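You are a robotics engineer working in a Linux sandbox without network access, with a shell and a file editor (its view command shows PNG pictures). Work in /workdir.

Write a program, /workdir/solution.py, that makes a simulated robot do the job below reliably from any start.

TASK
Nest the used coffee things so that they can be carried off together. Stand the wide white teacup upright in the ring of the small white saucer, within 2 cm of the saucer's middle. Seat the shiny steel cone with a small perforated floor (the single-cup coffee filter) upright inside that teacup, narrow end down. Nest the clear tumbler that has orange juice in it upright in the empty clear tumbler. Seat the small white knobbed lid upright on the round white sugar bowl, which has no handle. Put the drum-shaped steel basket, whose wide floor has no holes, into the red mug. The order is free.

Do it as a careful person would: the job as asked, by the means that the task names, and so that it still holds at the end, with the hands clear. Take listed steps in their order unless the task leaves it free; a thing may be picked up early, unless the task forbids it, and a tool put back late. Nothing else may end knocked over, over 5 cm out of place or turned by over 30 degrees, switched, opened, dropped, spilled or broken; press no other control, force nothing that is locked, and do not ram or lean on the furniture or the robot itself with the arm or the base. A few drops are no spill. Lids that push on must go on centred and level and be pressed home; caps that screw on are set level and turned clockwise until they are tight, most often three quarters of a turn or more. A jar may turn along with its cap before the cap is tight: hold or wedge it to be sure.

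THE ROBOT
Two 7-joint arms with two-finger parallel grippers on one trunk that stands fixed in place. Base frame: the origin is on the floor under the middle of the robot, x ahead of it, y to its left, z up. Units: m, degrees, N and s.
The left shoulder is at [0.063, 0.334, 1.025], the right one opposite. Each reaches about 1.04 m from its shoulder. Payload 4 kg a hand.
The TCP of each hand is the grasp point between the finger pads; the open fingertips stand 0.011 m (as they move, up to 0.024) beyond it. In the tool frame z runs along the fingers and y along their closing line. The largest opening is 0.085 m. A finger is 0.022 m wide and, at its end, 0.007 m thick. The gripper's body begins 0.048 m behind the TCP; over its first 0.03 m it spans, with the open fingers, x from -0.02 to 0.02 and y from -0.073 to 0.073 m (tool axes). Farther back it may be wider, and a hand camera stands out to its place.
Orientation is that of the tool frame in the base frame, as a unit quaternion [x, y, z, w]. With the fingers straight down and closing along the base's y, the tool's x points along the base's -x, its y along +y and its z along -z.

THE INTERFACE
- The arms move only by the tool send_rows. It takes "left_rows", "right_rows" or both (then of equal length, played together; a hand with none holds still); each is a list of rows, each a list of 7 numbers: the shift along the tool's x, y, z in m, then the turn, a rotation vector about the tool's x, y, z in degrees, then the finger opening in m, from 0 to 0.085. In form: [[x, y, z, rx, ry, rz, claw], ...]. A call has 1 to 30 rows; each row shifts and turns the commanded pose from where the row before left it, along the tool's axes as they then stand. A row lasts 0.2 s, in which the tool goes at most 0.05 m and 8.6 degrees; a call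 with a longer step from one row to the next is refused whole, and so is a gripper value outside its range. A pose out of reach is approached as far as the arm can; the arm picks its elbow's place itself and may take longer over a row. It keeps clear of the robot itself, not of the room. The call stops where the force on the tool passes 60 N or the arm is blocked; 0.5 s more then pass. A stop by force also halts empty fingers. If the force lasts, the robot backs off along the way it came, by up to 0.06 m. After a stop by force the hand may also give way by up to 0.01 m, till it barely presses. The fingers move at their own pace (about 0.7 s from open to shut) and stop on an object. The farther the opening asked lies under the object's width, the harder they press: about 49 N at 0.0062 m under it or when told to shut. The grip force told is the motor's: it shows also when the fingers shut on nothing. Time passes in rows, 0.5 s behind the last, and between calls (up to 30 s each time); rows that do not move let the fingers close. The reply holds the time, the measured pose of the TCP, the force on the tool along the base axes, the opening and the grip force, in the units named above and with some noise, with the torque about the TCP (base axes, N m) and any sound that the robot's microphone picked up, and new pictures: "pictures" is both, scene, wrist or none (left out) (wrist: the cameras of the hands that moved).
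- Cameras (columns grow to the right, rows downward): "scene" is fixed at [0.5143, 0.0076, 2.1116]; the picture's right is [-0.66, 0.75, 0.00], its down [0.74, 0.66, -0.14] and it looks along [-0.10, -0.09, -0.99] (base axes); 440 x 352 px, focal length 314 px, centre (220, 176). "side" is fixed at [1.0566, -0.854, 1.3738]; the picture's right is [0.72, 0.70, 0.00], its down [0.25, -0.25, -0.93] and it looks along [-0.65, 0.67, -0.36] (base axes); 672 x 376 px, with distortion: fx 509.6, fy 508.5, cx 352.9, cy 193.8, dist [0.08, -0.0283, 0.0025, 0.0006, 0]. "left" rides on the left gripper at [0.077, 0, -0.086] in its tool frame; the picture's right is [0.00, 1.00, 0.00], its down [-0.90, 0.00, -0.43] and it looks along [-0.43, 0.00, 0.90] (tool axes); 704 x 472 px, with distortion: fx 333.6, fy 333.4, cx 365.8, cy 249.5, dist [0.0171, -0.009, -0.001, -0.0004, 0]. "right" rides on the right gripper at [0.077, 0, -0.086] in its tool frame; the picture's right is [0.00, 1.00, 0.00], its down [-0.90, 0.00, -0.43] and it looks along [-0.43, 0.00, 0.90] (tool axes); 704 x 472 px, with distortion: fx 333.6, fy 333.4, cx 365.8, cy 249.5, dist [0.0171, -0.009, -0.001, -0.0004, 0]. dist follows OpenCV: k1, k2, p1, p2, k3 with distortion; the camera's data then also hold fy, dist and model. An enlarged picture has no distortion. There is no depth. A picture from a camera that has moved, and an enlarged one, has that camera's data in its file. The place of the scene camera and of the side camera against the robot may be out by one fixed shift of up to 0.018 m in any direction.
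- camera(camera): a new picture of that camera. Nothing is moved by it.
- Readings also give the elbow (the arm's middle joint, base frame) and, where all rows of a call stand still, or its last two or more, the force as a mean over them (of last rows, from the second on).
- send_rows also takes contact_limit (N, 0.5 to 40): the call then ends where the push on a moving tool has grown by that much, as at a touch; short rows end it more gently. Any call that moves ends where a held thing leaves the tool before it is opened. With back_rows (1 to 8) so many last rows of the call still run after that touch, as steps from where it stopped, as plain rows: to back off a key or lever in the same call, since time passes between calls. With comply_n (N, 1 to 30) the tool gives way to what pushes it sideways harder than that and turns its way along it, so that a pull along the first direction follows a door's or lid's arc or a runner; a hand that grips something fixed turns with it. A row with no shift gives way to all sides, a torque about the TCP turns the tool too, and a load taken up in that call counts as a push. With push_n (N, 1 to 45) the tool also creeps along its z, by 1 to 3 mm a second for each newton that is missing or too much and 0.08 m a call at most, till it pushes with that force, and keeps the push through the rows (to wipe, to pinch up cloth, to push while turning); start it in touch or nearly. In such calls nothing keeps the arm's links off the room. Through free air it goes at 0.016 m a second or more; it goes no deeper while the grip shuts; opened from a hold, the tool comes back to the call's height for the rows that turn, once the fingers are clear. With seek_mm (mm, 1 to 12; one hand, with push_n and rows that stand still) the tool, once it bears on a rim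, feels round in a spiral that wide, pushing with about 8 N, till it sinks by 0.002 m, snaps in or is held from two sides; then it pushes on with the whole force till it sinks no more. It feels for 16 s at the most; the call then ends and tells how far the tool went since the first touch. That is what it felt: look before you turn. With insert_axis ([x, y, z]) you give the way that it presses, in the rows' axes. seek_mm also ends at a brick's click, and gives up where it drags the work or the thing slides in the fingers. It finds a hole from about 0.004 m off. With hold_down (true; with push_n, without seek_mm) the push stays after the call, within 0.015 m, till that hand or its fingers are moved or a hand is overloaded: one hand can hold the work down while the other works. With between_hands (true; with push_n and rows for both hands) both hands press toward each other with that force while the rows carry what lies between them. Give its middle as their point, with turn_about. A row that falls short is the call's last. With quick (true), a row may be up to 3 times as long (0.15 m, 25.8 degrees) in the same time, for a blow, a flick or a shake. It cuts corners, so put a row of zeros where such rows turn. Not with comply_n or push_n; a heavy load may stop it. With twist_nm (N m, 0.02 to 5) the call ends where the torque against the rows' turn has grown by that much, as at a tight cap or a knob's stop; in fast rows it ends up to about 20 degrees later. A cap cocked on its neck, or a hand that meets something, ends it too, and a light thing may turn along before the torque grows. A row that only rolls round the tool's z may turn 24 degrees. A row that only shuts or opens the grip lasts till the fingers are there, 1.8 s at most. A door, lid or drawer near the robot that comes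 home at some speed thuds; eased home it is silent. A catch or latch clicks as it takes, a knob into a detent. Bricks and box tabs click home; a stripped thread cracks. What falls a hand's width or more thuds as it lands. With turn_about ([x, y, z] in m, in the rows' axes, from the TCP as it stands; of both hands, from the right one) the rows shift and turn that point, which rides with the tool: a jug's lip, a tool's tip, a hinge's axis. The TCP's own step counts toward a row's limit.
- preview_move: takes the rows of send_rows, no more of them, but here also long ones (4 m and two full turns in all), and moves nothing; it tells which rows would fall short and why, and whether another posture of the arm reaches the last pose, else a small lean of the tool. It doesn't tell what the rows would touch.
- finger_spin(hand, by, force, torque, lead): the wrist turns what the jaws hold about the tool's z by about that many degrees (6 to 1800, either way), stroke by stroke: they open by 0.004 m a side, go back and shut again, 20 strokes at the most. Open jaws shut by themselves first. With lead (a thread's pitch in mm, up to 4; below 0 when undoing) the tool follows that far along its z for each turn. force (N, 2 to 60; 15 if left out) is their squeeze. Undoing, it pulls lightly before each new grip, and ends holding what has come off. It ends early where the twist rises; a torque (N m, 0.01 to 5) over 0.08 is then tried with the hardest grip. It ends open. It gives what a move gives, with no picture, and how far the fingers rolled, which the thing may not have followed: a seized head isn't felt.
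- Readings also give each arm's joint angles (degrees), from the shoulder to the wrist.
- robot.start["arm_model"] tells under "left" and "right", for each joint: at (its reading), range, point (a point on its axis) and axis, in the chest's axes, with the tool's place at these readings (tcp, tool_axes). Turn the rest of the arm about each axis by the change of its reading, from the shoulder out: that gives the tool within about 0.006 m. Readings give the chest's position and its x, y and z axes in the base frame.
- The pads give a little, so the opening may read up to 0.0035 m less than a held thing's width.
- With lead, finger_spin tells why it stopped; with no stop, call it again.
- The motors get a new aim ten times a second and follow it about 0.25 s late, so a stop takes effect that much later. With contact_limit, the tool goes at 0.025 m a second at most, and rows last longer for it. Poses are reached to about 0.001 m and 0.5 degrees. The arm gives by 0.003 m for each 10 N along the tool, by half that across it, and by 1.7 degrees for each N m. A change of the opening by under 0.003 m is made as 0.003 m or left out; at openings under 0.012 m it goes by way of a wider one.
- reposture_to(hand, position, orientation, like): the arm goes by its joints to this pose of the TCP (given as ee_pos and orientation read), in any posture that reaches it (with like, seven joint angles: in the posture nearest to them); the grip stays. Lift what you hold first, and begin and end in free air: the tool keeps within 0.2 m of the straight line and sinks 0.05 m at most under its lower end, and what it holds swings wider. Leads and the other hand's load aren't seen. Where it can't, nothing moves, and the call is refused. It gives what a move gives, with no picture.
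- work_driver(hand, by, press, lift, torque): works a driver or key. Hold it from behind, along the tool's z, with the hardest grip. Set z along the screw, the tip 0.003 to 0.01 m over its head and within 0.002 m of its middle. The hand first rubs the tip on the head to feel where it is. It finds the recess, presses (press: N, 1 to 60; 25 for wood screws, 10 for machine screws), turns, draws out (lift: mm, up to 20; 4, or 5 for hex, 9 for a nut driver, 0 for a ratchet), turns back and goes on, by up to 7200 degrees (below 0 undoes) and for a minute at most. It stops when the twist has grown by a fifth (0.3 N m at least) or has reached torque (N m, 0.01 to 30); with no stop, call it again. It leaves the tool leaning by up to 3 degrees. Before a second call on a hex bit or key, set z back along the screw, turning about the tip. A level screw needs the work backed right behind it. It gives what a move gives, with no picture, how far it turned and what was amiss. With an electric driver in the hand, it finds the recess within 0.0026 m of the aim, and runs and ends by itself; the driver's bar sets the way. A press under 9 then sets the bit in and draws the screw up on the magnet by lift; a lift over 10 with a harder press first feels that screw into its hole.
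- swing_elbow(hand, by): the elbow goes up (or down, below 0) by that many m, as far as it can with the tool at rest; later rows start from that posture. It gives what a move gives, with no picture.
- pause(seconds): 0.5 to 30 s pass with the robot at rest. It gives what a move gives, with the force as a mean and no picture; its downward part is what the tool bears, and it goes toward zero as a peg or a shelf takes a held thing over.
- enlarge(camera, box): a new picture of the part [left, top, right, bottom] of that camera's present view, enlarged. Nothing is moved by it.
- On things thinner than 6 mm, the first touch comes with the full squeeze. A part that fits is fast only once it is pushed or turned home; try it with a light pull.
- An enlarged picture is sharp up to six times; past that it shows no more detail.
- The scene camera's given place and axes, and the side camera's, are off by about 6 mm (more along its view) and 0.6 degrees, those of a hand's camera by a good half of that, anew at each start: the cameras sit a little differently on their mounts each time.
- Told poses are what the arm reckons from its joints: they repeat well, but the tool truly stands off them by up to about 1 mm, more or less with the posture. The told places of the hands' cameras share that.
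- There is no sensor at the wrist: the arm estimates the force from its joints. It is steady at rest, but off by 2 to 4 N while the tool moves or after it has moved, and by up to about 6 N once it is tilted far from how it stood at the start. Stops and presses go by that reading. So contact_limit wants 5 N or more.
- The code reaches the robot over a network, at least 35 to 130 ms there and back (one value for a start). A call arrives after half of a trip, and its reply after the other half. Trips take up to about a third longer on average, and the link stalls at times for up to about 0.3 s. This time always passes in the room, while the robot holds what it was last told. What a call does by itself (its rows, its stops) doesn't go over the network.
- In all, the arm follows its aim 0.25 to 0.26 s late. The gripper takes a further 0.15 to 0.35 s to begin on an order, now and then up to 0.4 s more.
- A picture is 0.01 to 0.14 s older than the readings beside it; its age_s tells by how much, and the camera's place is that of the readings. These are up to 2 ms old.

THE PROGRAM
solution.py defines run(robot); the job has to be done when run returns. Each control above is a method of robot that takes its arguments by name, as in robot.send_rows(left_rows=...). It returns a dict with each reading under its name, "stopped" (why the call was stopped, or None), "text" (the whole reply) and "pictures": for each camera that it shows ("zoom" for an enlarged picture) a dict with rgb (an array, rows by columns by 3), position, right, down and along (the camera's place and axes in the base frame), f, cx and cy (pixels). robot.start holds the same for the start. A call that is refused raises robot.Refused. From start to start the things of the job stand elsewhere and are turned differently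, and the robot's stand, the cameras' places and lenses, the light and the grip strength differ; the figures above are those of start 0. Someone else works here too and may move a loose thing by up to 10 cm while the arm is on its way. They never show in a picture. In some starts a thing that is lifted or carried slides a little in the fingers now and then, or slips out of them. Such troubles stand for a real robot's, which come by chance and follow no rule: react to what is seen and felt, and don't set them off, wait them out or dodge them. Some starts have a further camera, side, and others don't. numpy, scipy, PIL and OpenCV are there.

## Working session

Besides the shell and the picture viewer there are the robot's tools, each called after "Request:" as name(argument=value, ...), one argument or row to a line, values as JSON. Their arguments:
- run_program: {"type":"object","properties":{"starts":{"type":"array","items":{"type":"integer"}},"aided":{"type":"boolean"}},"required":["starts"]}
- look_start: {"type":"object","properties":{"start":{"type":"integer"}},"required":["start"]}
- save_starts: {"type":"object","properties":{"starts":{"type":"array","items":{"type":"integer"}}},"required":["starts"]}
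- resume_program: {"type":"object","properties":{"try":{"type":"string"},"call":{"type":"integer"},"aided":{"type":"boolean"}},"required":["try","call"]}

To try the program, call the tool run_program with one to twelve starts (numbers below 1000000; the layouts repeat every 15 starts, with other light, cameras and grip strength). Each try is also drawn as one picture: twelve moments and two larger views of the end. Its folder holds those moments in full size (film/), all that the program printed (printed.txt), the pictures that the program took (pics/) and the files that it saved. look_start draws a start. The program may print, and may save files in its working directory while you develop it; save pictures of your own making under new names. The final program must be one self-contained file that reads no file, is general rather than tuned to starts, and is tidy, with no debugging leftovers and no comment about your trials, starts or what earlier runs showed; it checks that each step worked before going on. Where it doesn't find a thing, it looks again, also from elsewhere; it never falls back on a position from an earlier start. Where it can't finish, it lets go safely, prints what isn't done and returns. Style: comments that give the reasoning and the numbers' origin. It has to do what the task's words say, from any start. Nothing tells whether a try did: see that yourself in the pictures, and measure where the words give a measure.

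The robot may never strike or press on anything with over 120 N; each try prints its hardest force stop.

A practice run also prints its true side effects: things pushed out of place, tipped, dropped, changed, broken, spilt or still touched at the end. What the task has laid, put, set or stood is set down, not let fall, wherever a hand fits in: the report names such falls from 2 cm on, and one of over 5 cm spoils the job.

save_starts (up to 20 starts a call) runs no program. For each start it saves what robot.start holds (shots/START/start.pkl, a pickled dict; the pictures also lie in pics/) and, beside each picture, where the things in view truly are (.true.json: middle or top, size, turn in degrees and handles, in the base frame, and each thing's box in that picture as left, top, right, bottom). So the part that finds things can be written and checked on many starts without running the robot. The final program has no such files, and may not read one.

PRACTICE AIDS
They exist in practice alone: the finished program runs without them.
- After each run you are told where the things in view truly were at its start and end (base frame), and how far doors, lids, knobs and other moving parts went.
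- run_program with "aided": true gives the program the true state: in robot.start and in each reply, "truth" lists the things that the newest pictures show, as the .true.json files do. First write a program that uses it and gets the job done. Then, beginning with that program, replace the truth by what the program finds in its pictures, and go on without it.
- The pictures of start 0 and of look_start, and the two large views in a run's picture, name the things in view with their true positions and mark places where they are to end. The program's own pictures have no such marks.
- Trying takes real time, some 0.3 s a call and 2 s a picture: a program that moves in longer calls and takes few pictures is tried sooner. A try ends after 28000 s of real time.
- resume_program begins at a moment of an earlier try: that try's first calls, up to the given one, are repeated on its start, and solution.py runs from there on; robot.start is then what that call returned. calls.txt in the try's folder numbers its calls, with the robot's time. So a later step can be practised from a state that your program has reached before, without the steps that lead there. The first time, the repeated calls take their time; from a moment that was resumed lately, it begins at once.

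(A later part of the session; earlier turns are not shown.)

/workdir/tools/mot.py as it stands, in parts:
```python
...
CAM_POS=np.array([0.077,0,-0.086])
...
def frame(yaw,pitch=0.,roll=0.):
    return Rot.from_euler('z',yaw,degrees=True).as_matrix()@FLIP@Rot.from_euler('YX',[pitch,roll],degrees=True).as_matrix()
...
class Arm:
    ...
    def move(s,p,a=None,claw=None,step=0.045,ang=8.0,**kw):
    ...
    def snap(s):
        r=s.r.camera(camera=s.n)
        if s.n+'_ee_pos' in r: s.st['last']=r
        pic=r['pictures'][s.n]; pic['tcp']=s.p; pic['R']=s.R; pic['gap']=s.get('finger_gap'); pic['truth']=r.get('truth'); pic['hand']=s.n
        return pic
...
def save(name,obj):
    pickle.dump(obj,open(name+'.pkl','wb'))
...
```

```bash
cd /workdir; grep -v "^right move" runs/008_start0/printed.txt | grep -v "grip 0.02"| cut -c1-160
```

```text
[ 0.4823 -0.442   1.0709] [-1.0, 0.8, -1.0]
[ 0.4823 -0.4419  1.0702] [-0.6, 1.0, -1.2]
[ 0.4822 -0.4418  1.0698] [-1.4, 1.2, -0.5]
[ 0.4821 -0.4418  1.0698] [-1.3, 1.1, 0.7]
[ 0.4817 -0.4418  1.0695] [-1.5, 0.9, 2.9]
     [([0.482, -0.442, 1.036], 0, 54.0, [0.989, 1.082]), ([0.481, -0.442, 0.956], 0, -146.0, [0.91, 1.002])]
[ 0.482  -0.443   1.0695] [-0.7, -1.5, 0.2] None
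     [([0.482, -0.443, 1.036], 0, 57.0, [0.989, 1.082]), ([0.482, -0.443, 0.956], 0, -144.0, [0.91, 1.002])]
[ 0.4821 -0.4424  1.0675] [0.2, -0.8, -2.8] None
     [([0.482, -0.443, 1.034], 0, 61.0, [0.988, 1.08]), ([0.482, -0.443, 0.956], 0, -143.0, [0.91, 1.002])]
[ 0.4826 -0.4424  1.0636] [0.9, -0.1, 0.8] None
     [([0.482, -0.443, 1.03], 0, 65.0, [0.984, 1.076]), ([0.482, -0.442, 0.956], 0, -141.0, [0.91, 1.002])]
[ 0.4822 -0.4426  1.0635] [-0.5, -0.7, 0.1] None
     [([0.482, -0.443, 1.03], 0, 69.0, [0.984, 1.076]), ([0.482, -0.442, 0.956], 0, -137.0, [0.91, 1.002])]
[ 0.4822 -0.4424  1.0635] [-0.4, 0.4, 0.4] None
     [([0.482, -0.442, 1.03], 0, 73.0, [0.984, 1.076]), ([0.482, -0.442, 0.956], 0, -133.0, [0.91, 1.002])]
[ 0.4822 -0.4423  1.0635] [-0.8, -0.4, -0.5] None
     [([0.482, -0.442, 1.03], 0, 77.0, [0.984, 1.076]), ([0.482, -0.442, 0.956], 0, -129.0, [0.91, 1.002])]
[ 0.4822 -0.4421  1.0635] [-0.8, -1.1, -0.4] None
     [([0.482, -0.442, 1.03], 0, 81.0, [0.984, 1.076]), ([0.482, -0.442, 0.956], 0, -125.0, [0.91, 1.002])]
right grip 0.085 -> 0.0853 gf=0.1 F=[-0.5, -0.1, 1.4] stopped=None
     [([0.482, -0.442, 1.03], 0, 81.0, [0.984, 1.076]), ([0.482, -0.442, 0.956], 0, -125.0, [0.91, 1.002])]
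===== 0.011 0.036 0 0
right grip 0.036 -> 0.036 gf=0.0 F=[-0.4, 1.1, 1.7] stopped=None
   truth blind filter basket [0.644, -0.087, 0.941] tilt 0 [0.929, 0.953] yaw -83.0
   hold [-0.0004  0.0005  0.0239] depth 0.010527095401066555
   truth blind filter basket [0.643, -0.087, 0.922] tilt 0 [0.91, 0.933] yaw -83.0
===== 0.011 0.036 0.0015 0
right grip 0.036 -> 0.0365 gf=0.1 F=[-1.3, -1.6, 1.6] stopped=None
   truth blind filter basket [0.642, -0.086, 0.942] tilt 2 [0.929, 0.955] yaw -82.0
   hold [-0.0006  0.0001  0.0226] depth 0.011827095401066523
   truth blind filter basket [0.642, -0.086, 0.922] tilt 0 [0.91, 0.933] yaw -82.0
===== 0.011 0.04 0 0.0015
right grip 0.04 -> 0.0375 gf=0.0 F=[-1.3, 0.5, 1.2] stopped=None
   truth blind filter basket [0.646, -0.089, 0.922] tilt 0 [0.91, 0.933] yaw -80.0
   hold [-0.0043  0.0004  0.0432] depth -0.00923974396020144
   truth blind filter basket [0.646, -0.089, 0.922] tilt 0 [0.91, 0.933] yaw -80.0
===== 0.008 0.046 0 0
right grip 0.046 -> 0.0447 gf=0.0 F=[-0.1, 0.4, 1.8] stopped=None
   truth blind filter basket [0.645, -0.09, 0.922] tilt 0 [0.91, 0.933] yaw -77.0
   hold [-0.0001 -0.0007  0.0429] depth -0.009784617551462538
   truth blind filter basket [0.645, -0.09, 0.922] tilt 0 [0.91, 0.933] yaw -77.0
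===== 0.008 0.046 0.002 0
right grip 0.046 -> 0.0467 gf=0.1 F=[0.3, -0.2, 2.0] stopped=None
   truth blind filter basket [0.644, -0.088, 0.922] tilt 0 [0.91, 0.933] yaw -75.0
   hold [-0.0003  0.0005  0.0441] depth -0.010984617551462517
   truth blind filter basket [0.644, -0.088, 0.922] tilt 0 [0.91, 0.933] yaw -75.0
===== 0.008 0.046 0 0.002
right grip 0.046 -> 0.048 gf=0.7 F=[0.6, -0.5, 3.2] stopped=None
   truth blind filter basket [0.648, -0.085, 0.922] tilt 0 [0.91, 0.933] yaw -76.0
   hold [0.0005 0.0028 0.0443] depth -0.011184617551462606
   truth blind filter basket [0.648, -0.085, 0.922] tilt 0 [0.91, 0.933] yaw -76.0
===== 0.004 0.046 0.002 0
right grip 0.046 -> 0.0475 gf=0.0 F=[0.8, -0.5, -0.2] stopped=None
   truth blind filter basket [0.647, -0.083, 0.943] tilt 1 [0.931, 0.955] yaw -80.0
   hold [ 0.0002 -0.0002  0.0272] depth 0.0059153824485373985
   truth blind filter basket [0.647, -0.083, 0.922] tilt 0 [0.91, 0.933] yaw -80.0
===== 0.016 0.037 0.002 0
right grip 0.037 -> 0.0367 gf=0.1 F=[-0.6, -0.5, -0.1] stopped=None
   truth blind filter basket [0.647, -0.082, 0.942] tilt 1 [0.93, 0.954] yaw -79.0
   hold [-0.0009  0.0007  0.0181] depth 0.016217470383384502
   truth blind filter basket [0.646, -0.082, 0.922] tilt 0 [0.91, 0.933] yaw -79.0
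===== 0.016 0.037 0 0.002
right grip 0.037 -> 0.0372 gf=0.0 F=[0.4, -0.8, 0.8] stopped=None
   truth blind filter basket [0.648, -0.081, 0.942] tilt 0 [0.93, 0.954] yaw -79.0
   hold [-0.0003  0.0001  0.0184] depth 0.015917470383384424
   truth blind filter basket [0.648, -0.081, 0.922] tilt 0 [0.91, 0.933] yaw -78.0
```

```bash
cd /workdir; cat > tools/ex3.py <<'EOF'
def run(robot):
    st={'last':robot.start}
    out={'truth':robot.start['truth'],'start':{k:v for k,v in robot.start['pictures'].items() if k in('left','right')}}
    Arm(robot,'right',st).move([0.33,-0.38,1.2],[-60,0,0])
    for n,s in (('left',1),('right',-1)):
        A=Arm(robot,n,st); out[n]=[]
        for x,y,yaw in ((0.54,0.06,90),(0.46,0.16,150),(0.55,0.32,180),(0.46,0.46,210),(0.54,0.56,270)):
            a=[s*yaw,25,0]
            A.move(np.array([x,s*y,1.30])-frame(*a)@CAM_POS,a)
            out[n].append(A.snap())
        if s>0: A.move([0.36,s*0.45,1.19],[180,25,0])
    save('ex3',out)
EOF
cat tools/mot.py tools/ex3.py > solution.py
```

```text
(no output)
```

Request:
run_program(
  starts=[16,17,18,19,21,22,23,24,25,27,28,29],
  aided=true,
)

```text
start 16: the program ran to its end; ended at 29 s after 22 calls; force stops 0; side effects: none; picture: runs/009_start16/film.png
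truly, at the start (base frame, m): teacup middle [0.473, 0.188, 0.941], turned -90.0 degrees; saucer middle [0.654, 0.212, 0.92], turned 103.0 degrees; single filter basket middle [0.557, 0.039, 0.923], turned -105.0 degrees; teacup top [0.473, 0.2, 0.917], turned -90.0 degrees; sugar bowl lid middle [0.51, -0.084, 0.928], turned 13.0 degrees; sugar bowl middle [0.662, -0.07, 0.942], turned -175.0 degrees; tumbler middle [0.476, -0.23, 0.956], turned -169.0 degrees; tumbler middle [0.586, -0.554, 0.956], turned 171.0 degrees; blind filter basket middle [0.668, -0.179, 0.922], turned -117.0 degrees; mug middle [0.683, -0.319, 0.957], turned 42.0 degrees
truly, at the end (base frame, m): teacup middle [0.473, 0.188, 0.941], turned -90.0 degrees; saucer middle [0.654, 0.212, 0.92], turned 103.0 degrees; single filter basket middle [0.557, 0.039, 0.923], turned -105.0 degrees; teacup top [0.473, 0.2, 0.917], turned -90.0 degrees; sugar bowl lid middle [0.51, -0.084, 0.928], turned 13.0 degrees; sugar bowl middle [0.662, -0.07, 0.942], turned -175.0 degrees; tumbler middle [0.476, -0.23, 0.956], turned -169.0 degrees; tumbler middle [0.586, -0.554, 0.956], turned 171.0 degrees; blind filter basket middle [0.668, -0.179, 0.922], turned -117.0 degrees; mug middle [0.683, -0.319, 0.957], turned 42.0 degrees; steel milk jug middle [0.81, -0.54, 0.965], turned 110.0 degrees; sponge middle [0.745, -0.67, 0.926]; measuring jug middle [0.88, -0.705, 0.982], turned -105.0 degrees
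truly, parts that move: power button slides from 0 (shut) to 2 (open) mm: -0 at the start, -0 to -0 on the way, -0 at the end; one-cup button slides from 0 (shut) to 2 (open) mm: -0 at the start, -0 to -0 on the way, -0 at the end; two-cup button slides from 0 (shut) to 2 (open) mm: -0 at the start, -0 to -0 on the way, -0 at the end; grind size dial turns from 0 (shut) to 120 (open) degrees: 60 at the start, 60 to 60 on the way, 60 at the end; top drawer slides from 0 (shut) to 475 (open) mm: 0 at the start, 0 to 0 on the way, 0 at the end; kitchen scale tare button slides from 0 (shut) to 2 (open) mm: -0 at the start, -0 to -0 on the way, -0 at the end; hot water button slides from 0 (shut) to 2 (open) mm: -0 at the start, -0 to -0 on the way, -0 at the end
right move [ 0.33 -0.38  1.2 ] [-60.   0.   0.] err 0.4mm 0.36deg stop= t=2.4 F=[1.7, -2.0, 1.9] gap=0.0853 gf=0.1 q=[10.2, -5.3, 18.5, 83.0, 1.5, 102.0, 128.9] model=[  0.56 101.99 129.78]
left move [0.54   0.0934 1.1895] [90. 25.  0.] err 0.4mm 0.18deg stop= t=5.5 F=[-0.2, -0.3, 0.9] gap=0.0853 gf=0.0 q=[14.8, 26.1, 5.0, 51.5, -27.0, 97.0, 75.0] model=[  0.66  95.55 -73.24]
left move [0.431  0.1767 1.1895] [150.  25.   0.] err 1.1mm 0.54deg stop= t=7.8 F=[-0.3, -1.3, 1.0] gap=0.0853 gf=0.1 q=[24.0, -6.2, 4.4, 91.5, -3.9, 69.6, 10.8] model=[  0.52  70.21 -10.78]
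left move [0.5166 0.32   1.1895] [180.  25.   0.] err 1.4mm 0.46deg stop= t=9.6 F=[0.8, 0.2, 0.6] gap=0.0853 gf=0.1 q=[14.0, 1.8, 13.1, 83.7, -0.1, 69.9, -0.7] model=[ 0.55 69.46  2.64]
left move [0.431  0.4433 1.1895] [210.  25.   0.] err 0.8mm 0.50deg stop= t=11.1 F=[1.0, 1.0, -0.3] gap=0.0853 gf=0.2 q=[12.0, -8.2, 19.0, 92.7, 12.2, 71.9, -24.2] model=[ 0.51 71.64 21.28]
left move [0.54   0.5266 1.1895] [270.  25.   0.] err 1.4mm 0.40deg stop= t=13.4 F=[0.0, 0.3, 0.7] gap=0.0853 gf=0.0 q=[5.0, 25.8, 25.3, 53.4, 13.3, 95.3, -70.7] model=[ 0.66 97.1  78.58]
left move [0.36 0.45 1.19] [180.  25.   0.] err 1.0mm 0.41deg stop= t=16.6 F=[-0.2, 0.0, 0.7] gap=0.0853 gf=0.1 q=[13.7, -19.6, 30.1, 98.5, 2.7, 74.3, 17.2] model=[  0.49  76.64 -35.71]
right move [ 0.54   -0.0934  1.1895] [-90.  25.   0.] err 2.9mm 0.77deg stop= t=18.9 F=[-0.9, -2.2, 2.2] gap=0.0853 gf=0.0 q=[20.0, 26.4, 14.6, 51.8, -31.1, 98.4, 77.4] model=[ 0.66 95.55 73.24]
right move [ 0.431  -0.1767  1.1895] [-150.   25.    0.] err 1.8mm 0.63deg stop= t=21.2 F=[-0.5, -0.4, 0.8] gap=0.0853 gf=0.0 q=[32.8, -6.7, 12.4, 92.1, -3.1, 69.2, 10.3] model=[ 0.52 70.21 10.78]
right move [ 0.5166 -0.32    1.1895] [-180.   25.    0.] err 1.3mm 0.46deg stop= t=23.5 F=[1.0, 0.2, 2.1] gap=0.0853 gf=0.1 q=[22.0, 1.4, 21.0, 83.9, 0.3, 70.1, -1.1] model=[ 0.55 69.46 -2.64]
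right move [ 0.431  -0.4433  1.1895] [-210.   25.    0.] err 1.5mm 0.40deg stop= t=25.7 F=[-0.2, 1.3, 0.3] gap=0.0853 gf=0.1 q=[15.7, -8.0, 22.1, 92.4, 12.9, 72.2, -24.8] model=[  0.51  71.64 -21.28]
right move [ 0.54   -0.5266  1.1895] [-270.   25.    0.] err 1.6mm 0.26deg stop= t=28.8 F=[3.0, 0.0, 0.7] gap=0.0853 gf=0.0 q=[9.1, 25.7, 32.8, 55.0, 10.0, 94.0, -68.8] model=[  0.66  97.1  -78.58]

start 17: the program ran to its end; ended at 31 s after 22 calls; force stops 0; side effects: none; picture: runs/009_start17/film.png
truly, at the start (base frame, m): teacup middle [0.375, 0.248, 0.941], turned -90.0 degrees; saucer middle [0.522, 0.191, 0.92], turned 0.0 degrees; single filter basket middle [0.388, 0.072, 0.923], turned -169.0 degrees; teacup top [0.375, 0.26, 0.917], turned -90.0 degrees; sugar bowl lid middle [0.41, -0.07, 0.928], turned -90.0 degrees; sugar bowl middle [0.547, -0.008, 0.942], turned -71.0 degrees; tumbler middle [0.477, -0.186, 0.956], turned 99.0 degrees; tumbler middle [0.457, -0.319, 0.956], turned -105.0 degrees; blind filter basket middle [0.57, -0.25, 0.922], turned -90.0 degrees; mug middle [0.493, -0.491, 0.957], turned -54.0 degrees
truly, at the end (base frame, m): teacup middle [0.375, 0.248, 0.941], turned -90.0 degrees; saucer middle [0.522, 0.191, 0.92], turned 0.0 degrees; single filter basket middle [0.388, 0.072, 0.923], turned -169.0 degrees; teacup top [0.375, 0.26, 0.917], turned -90.0 degrees; sugar bowl lid middle [0.41, -0.07, 0.928], turned -90.0 degrees; sugar bowl middle [0.547, -0.008, 0.942], turned -71.0 degrees; tumbler middle [0.477, -0.186, 0.956], turned 99.0 degrees; tumbler middle [0.457, -0.319, 0.956], turned -105.0 degrees; blind filter basket middle [0.57, -0.25, 0.922], turned -90.0 degrees; mug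 middle [0.493, -0.491, 0.957], turned -54.0 degrees; steel milk jug middle [0.71, -0.54, 0.965], turned 110.0 degrees; sponge middle [0.645, -0.67, 0.926]; measuring jug middle [0.78, -0.705, 0.982], turned -105.0 degrees; teaspoon middle [0.645, 0.47, 0.917], turned -87.0 degrees; grinder brush middle [0.627, 0.651, 0.92], turned -88.0 degrees; kitchen scale tare button middle [0.698, 0.579, 0.929], slid to -0.0 (shut 0.0, open 0.002)
truly, parts that move: power button slides from 0 (shut) to 2 (open) mm: -0 at the start, -0 to -0 on the way, -0 at the end; one-cup button slides from 0 (shut) to 2 (open) mm: -0 at the start, -0 to -0 on the way, -0 at the end; two-cup button slides from 0 (shut) to 2 (open) mm: -0 at the start, -0 to -0 on the way, -0 at the end; hot water button slides from 0 (shut) to 2 (open) mm: -0 at the start, -0 to -0 on the way, -0 at the end; kitchen scale tare button slides from 0 (shut) to 2 (open) mm: -0 at the start, -0 to -0 on the way, -0 at the end; top drawer slides from 0 (shut) to 475 (open) mm: 0 at the start, 0 to 0 on the way, 0 at the end; steam knob turns from 0 (shut) to 90 (open) degrees: 0 at the start, 0 to 0 on the way, 0 at the end; steam wand turns from 0 (shut) to 38 (open) degrees: -0 at the start, -0 to -0 on the way, -0 at the end
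right move [ 0.33 -0.38  1.2 ] [-60.   0.   0.] err 0.5mm 0.26deg stop= t=2.2 F=[-1.0, -0.5, 0.1] gap=0.0851 gf=0.0 q=[16.3, -5.5, 23.9, 83.0, 2.0, 102.2, 127.9] model=[  0.56 101.99 129.78]
left move [0.54   0.0934 1.1895] [90. 25.  0.] err 1.0mm 0.18deg stop= t=5.7 F=[0.4, 0.5, -0.3] gap=0.0851 gf=0.1 q=[20.1, 26.2, 15.9, 51.9, -32.2, 98.6, 78.0] model=[  0.66  95.55 -73.24]
left move [0.431  0.1767 1.1895] [150.  25.   0.] err 0.8mm 0.26deg stop= t=8.0 F=[1.9, -1.2, 0.0] gap=0.0851 gf=0.1 q=[34.4, -6.4, 13.5, 91.4, -2.7, 69.8, 9.7] model=[  0.52  70.21 -10.78]
left move [0.5166 0.32   1.1895] [180.  25.   0.] err 0.6mm 0.21deg stop= t=9.7 F=[1.8, 1.8, -0.1] gap=0.0851 gf=0.1 q=[23.2, 1.3, 22.5, 84.1, -0.2, 69.8, -0.6] model=[ 0.55 69.46  2.64]
left move [0.431  0.4433 1.1895] [210.  25.   0.] err 1.3mm 0.40deg stop= t=12.0 F=[1.1, -0.1, 1.0] gap=0.0851 gf=0.1 q=[20.1, -8.9, 24.7, 93.1, 14.9, 72.2, -26.8] model=[ 0.51 71.64 21.28]
left move [0.54   0.5266 1.1895] [270.  25.   0.] err 0.7mm 0.25deg stop= t=14.5 F=[-1.1, 0.3, 1.4] gap=0.0851 gf=0.0 q=[8.7, 26.2, 32.7, 54.0, 9.5, 94.7, -68.2] model=[ 0.66 97.1  78.58]
left move [0.36 0.45 1.19] [180.  25.   0.] err 0.3mm 0.40deg stop= t=18.4 F=[1.4, 0.2, 1.3] gap=0.0851 gf=0.0 q=[24.0, -21.5, 34.5, 98.3, 7.9, 75.1, 10.8] model=[  0.49  76.64 -35.71]
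right move [ 0.54   -0.0934  1.1895] [-90.  25.   0.] err 2.0mm 0.48deg stop= t=20.6 F=[-1.4, -1.5, -0.8] gap=0.0851 gf=0.0 q=[22.6, 26.5, 20.4, 51.9, -34.0, 99.2, 78.7] model=[ 0.66 95.55 73.24]
right move [ 0.431  -0.1767  1.1895] [-150.   25.    0.] err 1.6mm 0.59deg stop= t=23.0 F=[-1.2, 0.1, -3.2] gap=0.0851 gf=0.2 q=[38.4, -6.7, 17.3, 91.7, -2.1, 69.5, 9.4] model=[ 0.52 70.21 10.78]
right move [ 0.5166 -0.32    1.1895] [-180.   25.    0.] err 1.0mm 0.44deg stop= t=25.3 F=[-1.2, 0.7, -0.2] gap=0.0851 gf=0.0 q=[27.0, 1.3, 26.5, 84.3, -0.6, 69.9, -0.3] model=[ 0.55 69.46 -2.64]
right move [ 0.431  -0.4433  1.1895] [-210.   25.    0.] err 0.8mm 0.52deg stop= t=27.7 F=[-2.1, 0.2, -1.1] gap=0.0851 gf=0.1 q=[21.2, -8.8, 25.5, 92.7, 15.3, 72.6, -26.9] model=[  0.51  71.64 -21.28]
right move [ 0.54   -0.5266  1.1895] [-270.   25.    0.] err 1.3mm 0.28deg stop= t=30.8 F=[0.0, -1.2, -0.7] gap=0.0851 gf=0.0 q=[9.4, 26.0, 34.0, 54.7, 8.9, 94.2, -67.9] model=[  0.66  97.1  -78.58]

start 18: the program ran to its end; ended at 26 s after 22 calls; force stops 0; side effects: none; picture: runs/009_start18/film.png
truly, at the start (base frame, m): teacup middle [0.549, 0.385, 0.941], turned -90.0 degrees; saucer middle [0.572, 0.196, 0.92], turned -179.0 degrees; single filter basket middle [0.436, 0.122, 0.923], turned 163.0 degrees; teacup top [0.549, 0.397, 0.917], turned -90.0 degrees; sugar bowl lid middle [0.441, 0.01, 0.928], turned -55.0 degrees; sugar bowl middle [0.584, 0.03, 0.942], turned -126.0 degrees; tumbler middle [0.433, -0.182, 0.956], turned -66.0 degrees; tumbler middle [0.578, -0.377, 0.956], turned -139.0 degrees; blind filter basket middle [0.587, -0.176, 0.922], turned 151.0 degrees; mug middle [0.445, -0.437, 0.957], turned 103.0 degrees
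truly, at the end (base frame, m): teacup middle [0.549, 0.385, 0.941], turned -90.0 degrees; saucer middle [0.572, 0.196, 0.92], turned -179.0 degrees; single filter basket middle [0.436, 0.122, 0.923], turned 163.0 degrees; teacup top [0.549, 0.397, 0.917], turned -90.0 degrees; sugar bowl lid middle [0.441, 0.01, 0.928], turned -55.0 degrees; sugar bowl middle [0.584, 0.03, 0.942], turned -126.0 degrees; tumbler middle [0.433, -0.182, 0.956], turned -66.0 degrees; tumbler middle [0.578, -0.377, 0.956], turned -139.0 degrees; blind filter basket middle [0.587, -0.176, 0.922], turned 151.0 degrees; mug middle [0.445, -0.437, 0.957], turned 103.0 degrees; sponge middle [0.695, -0.62, 0.926]; steel milk jug middle [0.76, -0.49, 0.965], turned 110.0 degrees; measuring jug middle [0.83, -0.655, 0.982], turned -105.0 degrees; teaspoon middle [0.695, 0.52, 0.917], turned -87.0 degrees
truly, parts that move: power button slides from 0 (shut) to 2 (open) mm: -0 at the start, -0 to -0 on the way, -0 at the end; one-cup button slides from 0 (shut) to 2 (open) mm: -0 at the start, -0 to -0 on the way, -0 at the end; two-cup button slides from 0 (shut) to 2 (open) mm: -0 at the start, -0 to -0 on the way, -0 at the end; hot water button slides from 0 (shut) to 2 (open) mm: -0 at the start, -0 to -0 on the way, -0 at the end; grind size dial turns from 0 (shut) to 120 (open) degrees: 60 at the start, 60 to 60 on the way, 60 at the end; top drawer slides from 0 (shut) to 475 (open) mm: 0 at the start, 0 to 0 on the way, 0 at the end; kitchen scale tare button slides from 0 (shut) to 2 (open) mm: -0 at the start, -0 to -0 on the way, -0 at the end; steam knob turns from 0 (shut) to 90 (open) degrees: 0 at the start, 0 to 0 on the way, 0 at the end
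right move [ 0.33 -0.38  1.2 ] [-60.   0.   0.] err 0.8mm 0.27deg stop= t=2.3 F=[-0.8, 0.1, 1.2] gap=0.0851 gf=0.0 q=[10.4, -5.4, 18.6, 83.2, 1.5, 102.0, 128.6] model=[  0.56 101.99 129.78]
left move [0.54   0.0934 1.1895] [90. 25.  0.] err 0.9mm 0.36deg stop= t=5.5 F=[-1.4, 1.5, -1.5] gap=0.0851 gf=0.0 q=[17.3, 25.8, 10.4, 52.2, -29.7, 97.4, 76.4] model=[  0.66  95.55 -73.24]
left move [0.431  0.1767 1.1895] [150.  25.   0.] err 0.3mm 0.39deg stop= t=7.8 F=[-0.8, 3.6, -0.9] gap=0.0851 gf=0.0 q=[31.7, -6.1, 11.2, 91.1, -2.9, 70.1, 10.3] model=[  0.52  70.21 -10.78]
left move [0.5166 0.32   1.1895] [180.  25.   0.] err 1.2mm 0.12deg stop= t=9.2 F=[-1.8, 2.1, -1.3] gap=0.0851 gf=0.2 q=[20.8, 1.4, 20.2, 84.3, -0.4, 69.5, -0.7] model=[ 0.55 69.46  2.64]
left move [0.431  0.4433 1.1895] [210.  25.   0.] err 0.5mm 0.24deg stop= t=10.6 F=[1.4, 2.3, -0.1] gap=0.0851 gf=0.1 q=[14.8, -8.2, 21.2, 92.5, 12.9, 72.3, -24.5] model=[ 0.51 71.64 21.28]
left move [0.54   0.5266 1.1895] [270.  25.   0.] err 0.4mm 0.62deg stop= t=12.8 F=[0.2, -1.5, 0.6] gap=0.0851 gf=0.1 q=[8.1, 26.3, 31.3, 53.7, 10.6, 95.1, -68.8] model=[ 0.66 97.1  78.58]
left move [0.36 0.45 1.19] [180.  25.   0.] err 1.6mm 0.52deg stop= t=15.8 F=[-0.2, 2.9, -0.4] gap=0.0851 gf=0.2 q=[22.0, -21.6, 33.6, 99.0, 6.8, 74.2, 12.2] model=[  0.49  76.64 -35.71]
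right move [ 0.54   -0.0934  1.1895] [-90.  25.   0.] err 1.6mm 0.67deg stop= t=18.0 F=[-0.8, -0.4, 2.2] gap=0.0851 gf=0.0 q=[19.5, 26.6, 14.6, 51.2, -31.4, 98.9, 77.0] model=[ 0.66 95.55 73.24]
right move [ 0.431  -0.1767  1.1895] [-150.   25.    0.] err 1.3mm 0.97deg stop= t=20.2 F=[-0.9, 1.7, 0.9] gap=0.0851 gf=0.0 q=[32.6, -6.7, 12.2, 92.2, -3.1, 68.9, 10.0] model=[ 0.52 70.21 10.78]
right move [ 0.5166 -0.32    1.1895] [-180.   25.    0.] err 1.9mm 0.54deg stop= t=22.4 F=[1.0, -0.1, 1.3] gap=0.0851 gf=0.0 q=[22.0, 1.4, 20.9, 84.0, 0.2, 69.9, -0.7] model=[ 0.55 69.46 -2.64]
right move [ 0.431  -0.4433  1.1895] [-210.   25.    0.] err 0.9mm 0.14deg stop= t=24.0 F=[0.3, 2.0, 1.1] gap=0.0851 gf=0.0 q=[19.3, -8.6, 24.5, 92.7, 14.2, 72.5, -25.8] model=[  0.51  71.64 -21.28]
right move [ 0.54   -0.5266  1.1895] [-270.   25.    0.] err 1.4mm 0.48deg stop= t=26.2 F=[0.5, 1.0, -0.2] gap=0.0851 gf=0.1 q=[8.3, 26.5, 32.5, 53.4, 9.6, 95.1, -68.6] model=[  0.66  97.1  -78.58]

start 19: the program ran to its end; ended at 28 s after 22 calls; force stops 0; side effects: none; picture: runs/009_start19/film.png
truly, at the start (base frame, m): teacup middle [0.447, 0.538, 0.941], turned -90.0 degrees; saucer middle [0.669, 0.279, 0.92], turned -89.0 degrees; single filter basket middle [0.449, 0.158, 0.923], turned 78.0 degrees; teacup top [0.447, 0.55, 0.917], turned -90.0 degrees; sugar bowl lid middle [0.478, 0.044, 0.928], turned -144.0 degrees; sugar bowl middle [0.6, 0.03, 0.942], turned -90.0 degrees; tumbler middle [0.446, -0.113, 0.956], turned 73.0 degrees; tumbler middle [0.481, -0.452, 0.956], turned -17.0 degrees; blind filter basket middle [0.603, -0.088, 0.922], turned 113.0 degrees; mug middle [0.595, -0.29, 0.957], turned -155.0 degrees
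truly, at the end (base frame, m): teacup middle [0.447, 0.538, 0.941], turned -90.0 degrees; saucer middle [0.669, 0.279, 0.92], turned -89.0 degrees; single filter basket middle [0.449, 0.158, 0.923], turned 78.0 degrees; teacup top [0.447, 0.55, 0.917], turned -90.0 degrees; sugar bowl lid middle [0.478, 0.044, 0.928], turned -144.0 degrees; sugar bowl middle [0.6, 0.03, 0.942], turned -90.0 degrees; tumbler middle [0.446, -0.113, 0.956], turned 73.0 degrees; tumbler middle [0.481, -0.452, 0.956], turned -17.0 degrees; blind filter basket middle [0.603, -0.088, 0.922], turned 113.0 degrees; mug middle [0.595, -0.29, 0.957], turned -155.0 degrees; sponge middle [0.695, -0.57, 0.926]; steel milk jug middle [0.76, -0.44, 0.965], turned 110.0 degrees; measuring jug middle [0.83, -0.605, 0.982], turned -105.0 degrees; teaspoon middle [0.695, 0.57, 0.917], turned -87.0 degrees
truly, parts that move: power button slides from 0 (shut) to 2 (open) mm: -0 at the start, -0 to -0 on the way, -0 at the end; one-cup button slides from 0 (shut) to 2 (open) mm: -0 at the start, -0 to -0 on the way, -0 at the end; two-cup button slides from 0 (shut) to 2 (open) mm: -0 at the start, -0 to -0 on the way, -0 at the end; hot water button slides from 0 (shut) to 2 (open) mm: -0 at the start, -0 to -0 on the way, -0 at the end; top drawer slides from 0 (shut) to 475 (open) mm: 0 at the start, 0 to 0 on the way, 0 at the end; kitchen scale tare button slides from 0 (shut) to 2 (open) mm: -0 at the start, -0 to -0 on the way, -0 at the end; steam knob turns from 0 (shut) to 90 (open) degrees: 0 at the start, 0 to 0 on the way, 0 at the end
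right move [ 0.33 -0.38  1.2 ] [-60.   0.   0.] err 0.5mm 0.11deg stop= t=2.3 F=[0.2, 0.2, -1.7] gap=0.0851 gf=0.1 q=[13.0, -5.5, 20.8, 83.2, 1.9, 102.0, 128.1] model=[  0.56 101.99 129.78]
left move [0.54   0.0934 1.1895] [90. 25.  0.] err 0.8mm 0.29deg stop= t=5.4 F=[-1.3, 1.2, -1.5] gap=0.0851 gf=0.1 q=[21.9, 26.2, 19.1, 52.2, -33.6, 98.8, 78.5] model=[  0.66  95.55 -73.24]
left move [0.431  0.1767 1.1895] [150.  25.   0.] err 1.0mm 0.44deg stop= t=7.7 F=[0.7, 0.1, -1.2] gap=0.0851 gf=0.0 q=[37.3, -6.5, 16.3, 91.4, -2.3, 69.9, 9.9] model=[  0.52  70.21 -10.78]
left move [0.5166 0.32   1.1895] [180.  25.   0.] err 0.8mm 0.23deg stop= t=9.1 F=[0.3, -0.7, -1.7] gap=0.0851 gf=0.0 q=[25.8, 1.2, 25.4, 84.6, -0.4, 69.5, -0.6] model=[ 0.55 69.46  2.64]
left move [0.431  0.4433 1.1895] [210.  25.   0.] err 1.4mm 0.24deg stop= t=11.3 F=[0.7, 0.5, -0.6] gap=0.0851 gf=0.0 q=[20.1, -8.5, 24.9, 92.4, 14.6, 72.7, -26.3] model=[ 0.51 71.64 21.28]
left move [0.54   0.5266 1.1895] [270.  25.   0.] err 1.5mm 0.42deg stop= t=13.6 F=[-0.6, -2.2, -0.3] gap=0.0851 gf=0.1 q=[8.7, 25.9, 32.9, 54.4, 9.5, 94.3, -68.6] model=[ 0.66 97.1  78.58]
left move [0.36 0.45 1.19] [180.  25.   0.] err 0.9mm 0.47deg stop= t=16.6 F=[1.8, 2.1, -3.1] gap=0.0851 gf=0.1 q=[24.8, -21.9, 35.0, 98.3, 8.1, 75.2, 11.0] model=[  0.49  76.64 -35.71]
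right move [ 0.54   -0.0934  1.1895] [-90.  25.   0.] err 1.8mm 0.15deg stop= t=19.5 F=[1.2, 0.5, -3.9] gap=0.0851 gf=0.1 q=[20.7, 26.2, 17.2, 51.9, -32.7, 98.8, 78.4] model=[ 0.66 95.55 73.24]
right move [ 0.431  -0.1767  1.1895] [-150.   25.    0.] err 2.6mm 0.40deg stop= t=22.5 F=[0.7, -0.3, -1.8] gap=0.0851 gf=0.0 q=[35.7, -6.4, 14.2, 91.7, -2.2, 69.5, 9.3] model=[ 0.52 70.21 10.78]
right move [ 0.5166 -0.32    1.1895] [-180.   25.    0.] err 1.6mm 0.50deg stop= t=24.0 F=[-0.3, -0.1, -1.4] gap=0.0851 gf=0.0 q=[24.1, 1.3, 23.8, 84.3, -0.5, 69.8, -0.7] model=[ 0.55 69.46 -2.64]
right move [ 0.431  -0.4433  1.1895] [-210.   25.    0.] err 0.8mm 0.16deg stop= t=25.6 F=[2.7, 1.1, -2.1] gap=0.0851 gf=0.1 q=[18.2, -8.6, 23.6, 92.6, 13.9, 72.4, -25.6] model=[  0.51  71.64 -21.28]
right move [ 0.54   -0.5266  1.1895] [-270.   25.    0.] err 1.0mm 0.27deg stop= t=27.8 F=[0.2, 1.0, 0.9] gap=0.0851 gf=0.1 q=[7.9, 26.1, 31.2, 53.9, 10.3, 94.8, -68.7] model=[  0.66  97.1  -78.58]

start 21: the program ran to its end; ended at 29 s after 22 calls; force stops 0; side effects: none; picture: runs/009_start21/film.png
truly, at the start (base frame, m): teacup middle [0.428, 0.287, 0.941], turned -90.0 degrees; saucer middle [0.58, 0.18, 0.92], turned -90.0 degrees; single filter basket middle [0.449, 0.059, 0.923], turned -79.0 degrees; teacup top [0.428, 0.299, 0.917], turned -90.0 degrees; sugar bowl lid middle [0.423, -0.077, 0.928], turned -170.0 degrees; sugar bowl middle [0.58, -0.04, 0.942], turned 5.0 degrees; tumbler middle [0.489, -0.219, 0.956], turned -173.0 degrees; tumbler middle [0.453, -0.47, 0.956], turned -74.0 degrees; blind filter basket middle [0.622, -0.158, 0.922], turned 95.0 degrees; mug middle [0.566, -0.619, 0.957], turned 71.0 degrees
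truly, at the end (base frame, m): teacup middle [0.428, 0.287, 0.941], turned -90.0 degrees; saucer middle [0.58, 0.18, 0.92], turned -90.0 degrees; single filter basket middle [0.449, 0.059, 0.923], turned -79.0 degrees; teacup top [0.428, 0.299, 0.917], turned -90.0 degrees; sugar bowl lid middle [0.423, -0.077, 0.928], turned -170.0 degrees; sugar bowl middle [0.58, -0.04, 0.942], turned 5.0 degrees; tumbler middle [0.489, -0.219, 0.956], turned -173.0 degrees; tumbler middle [0.453, -0.47, 0.956], turned -74.0 degrees; blind filter basket middle [0.622, -0.158, 0.922], turned 95.0 degrees; mug middle [0.566, -0.619, 0.957], turned 71.0 degrees; steel milk jug middle [0.76, -0.54, 0.965], turned 110.0 degrees; sponge middle [0.695, -0.67, 0.926]; measuring jug middle [0.83, -0.705, 0.982], turned -105.0 degrees; teaspoon middle [0.695, 0.47, 0.917], turned -87.0 degrees
truly, parts that move: power button slides from 0 (shut) to 2 (open) mm: -0 at the start, -0 to -0 on the way, -0 at the end; one-cup button slides from 0 (shut) to 2 (open) mm: -0 at the start, -0 to -0 on the way, -0 at the end; grind size dial turns from 0 (shut) to 120 (open) degrees: 60 at the start, 60 to 60 on the way, 60 at the end; two-cup button slides from 0 (shut) to 2 (open) mm: -0 at the start, -0 to -0 on the way, -0 at the end; hot water button slides from 0 (shut) to 2 (open) mm: -0 at the start, -0 to -0 on the way, -0 at the end; kitchen scale tare button slides from 0 (shut) to 2 (open) mm: -0 at the start, -0 to -0 on the way, -0 at the end; top drawer slides from 0 (shut) to 475 (open) mm: 0 at the start, 0 to 0 on the way, 0 at the end; steam knob turns from 0 (shut) to 90 (open) degrees: 0 at the start, 0 to 0 on the way, 0 at the end
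right move [ 0.33 -0.38  1.2 ] [-60.   0.   0.] err 0.9mm 0.15deg stop= t=2.3 F=[0.9, 1.0, -0.1] gap=0.0851 gf=0.1 q=[10.1, -5.2, 18.3, 82.8, 1.7, 102.3, 128.6] model=[  0.56 101.99 129.78]
left move [0.54   0.0934 1.1895] [90. 25.  0.] err 1.0mm 0.23deg stop= t=5.5 F=[1.8, 1.9, -2.0] gap=0.0851 gf=0.1 q=[19.0, 26.1, 13.7, 52.1, -31.2, 98.0, 77.4] model=[  0.66  95.55 -73.24]
left move [0.431  0.1767 1.1895] [150.  25.   0.] err 1.0mm 0.36deg stop= t=7.8 F=[2.6, 0.8, -2.1] gap=0.0851 gf=0.1 q=[32.3, -6.4, 11.7, 91.4, -2.9, 69.8, 9.9] model=[  0.52  70.21 -10.78]
left move [0.5166 0.32   1.1895] [180.  25.   0.] err 1.9mm 0.54deg stop= t=10.1 F=[1.1, 3.5, 0.7] gap=0.0851 gf=0.0 q=[21.7, 1.3, 20.3, 84.2, 0.6, 69.5, -1.4] model=[ 0.55 69.46  2.64]
left move [0.431  0.4433 1.1895] [210.  25.   0.] err 0.8mm 0.36deg stop= t=11.6 F=[3.0, 1.0, 0.4] gap=0.0851 gf=0.1 q=[18.4, -8.6, 24.0, 92.7, 13.9, 72.4, -25.7] model=[ 0.51 71.64 21.28]
left move [0.54   0.5266 1.1895] [270.  25.   0.] err 1.7mm 0.51deg stop= t=13.9 F=[-1.1, 1.1, 0.6] gap=0.0851 gf=0.1 q=[8.1, 26.5, 31.5, 53.5, 10.2, 95.1, -68.5] model=[ 0.66 97.1  78.58]
left move [0.36 0.45 1.19] [180.  25.   0.] err 1.3mm 0.17deg stop= t=17.1 F=[1.6, 1.2, -1.1] gap=0.0851 gf=0.1 q=[23.0, -21.6, 34.2, 98.4, 7.3, 75.0, 11.6] model=[  0.49  76.64 -35.71]
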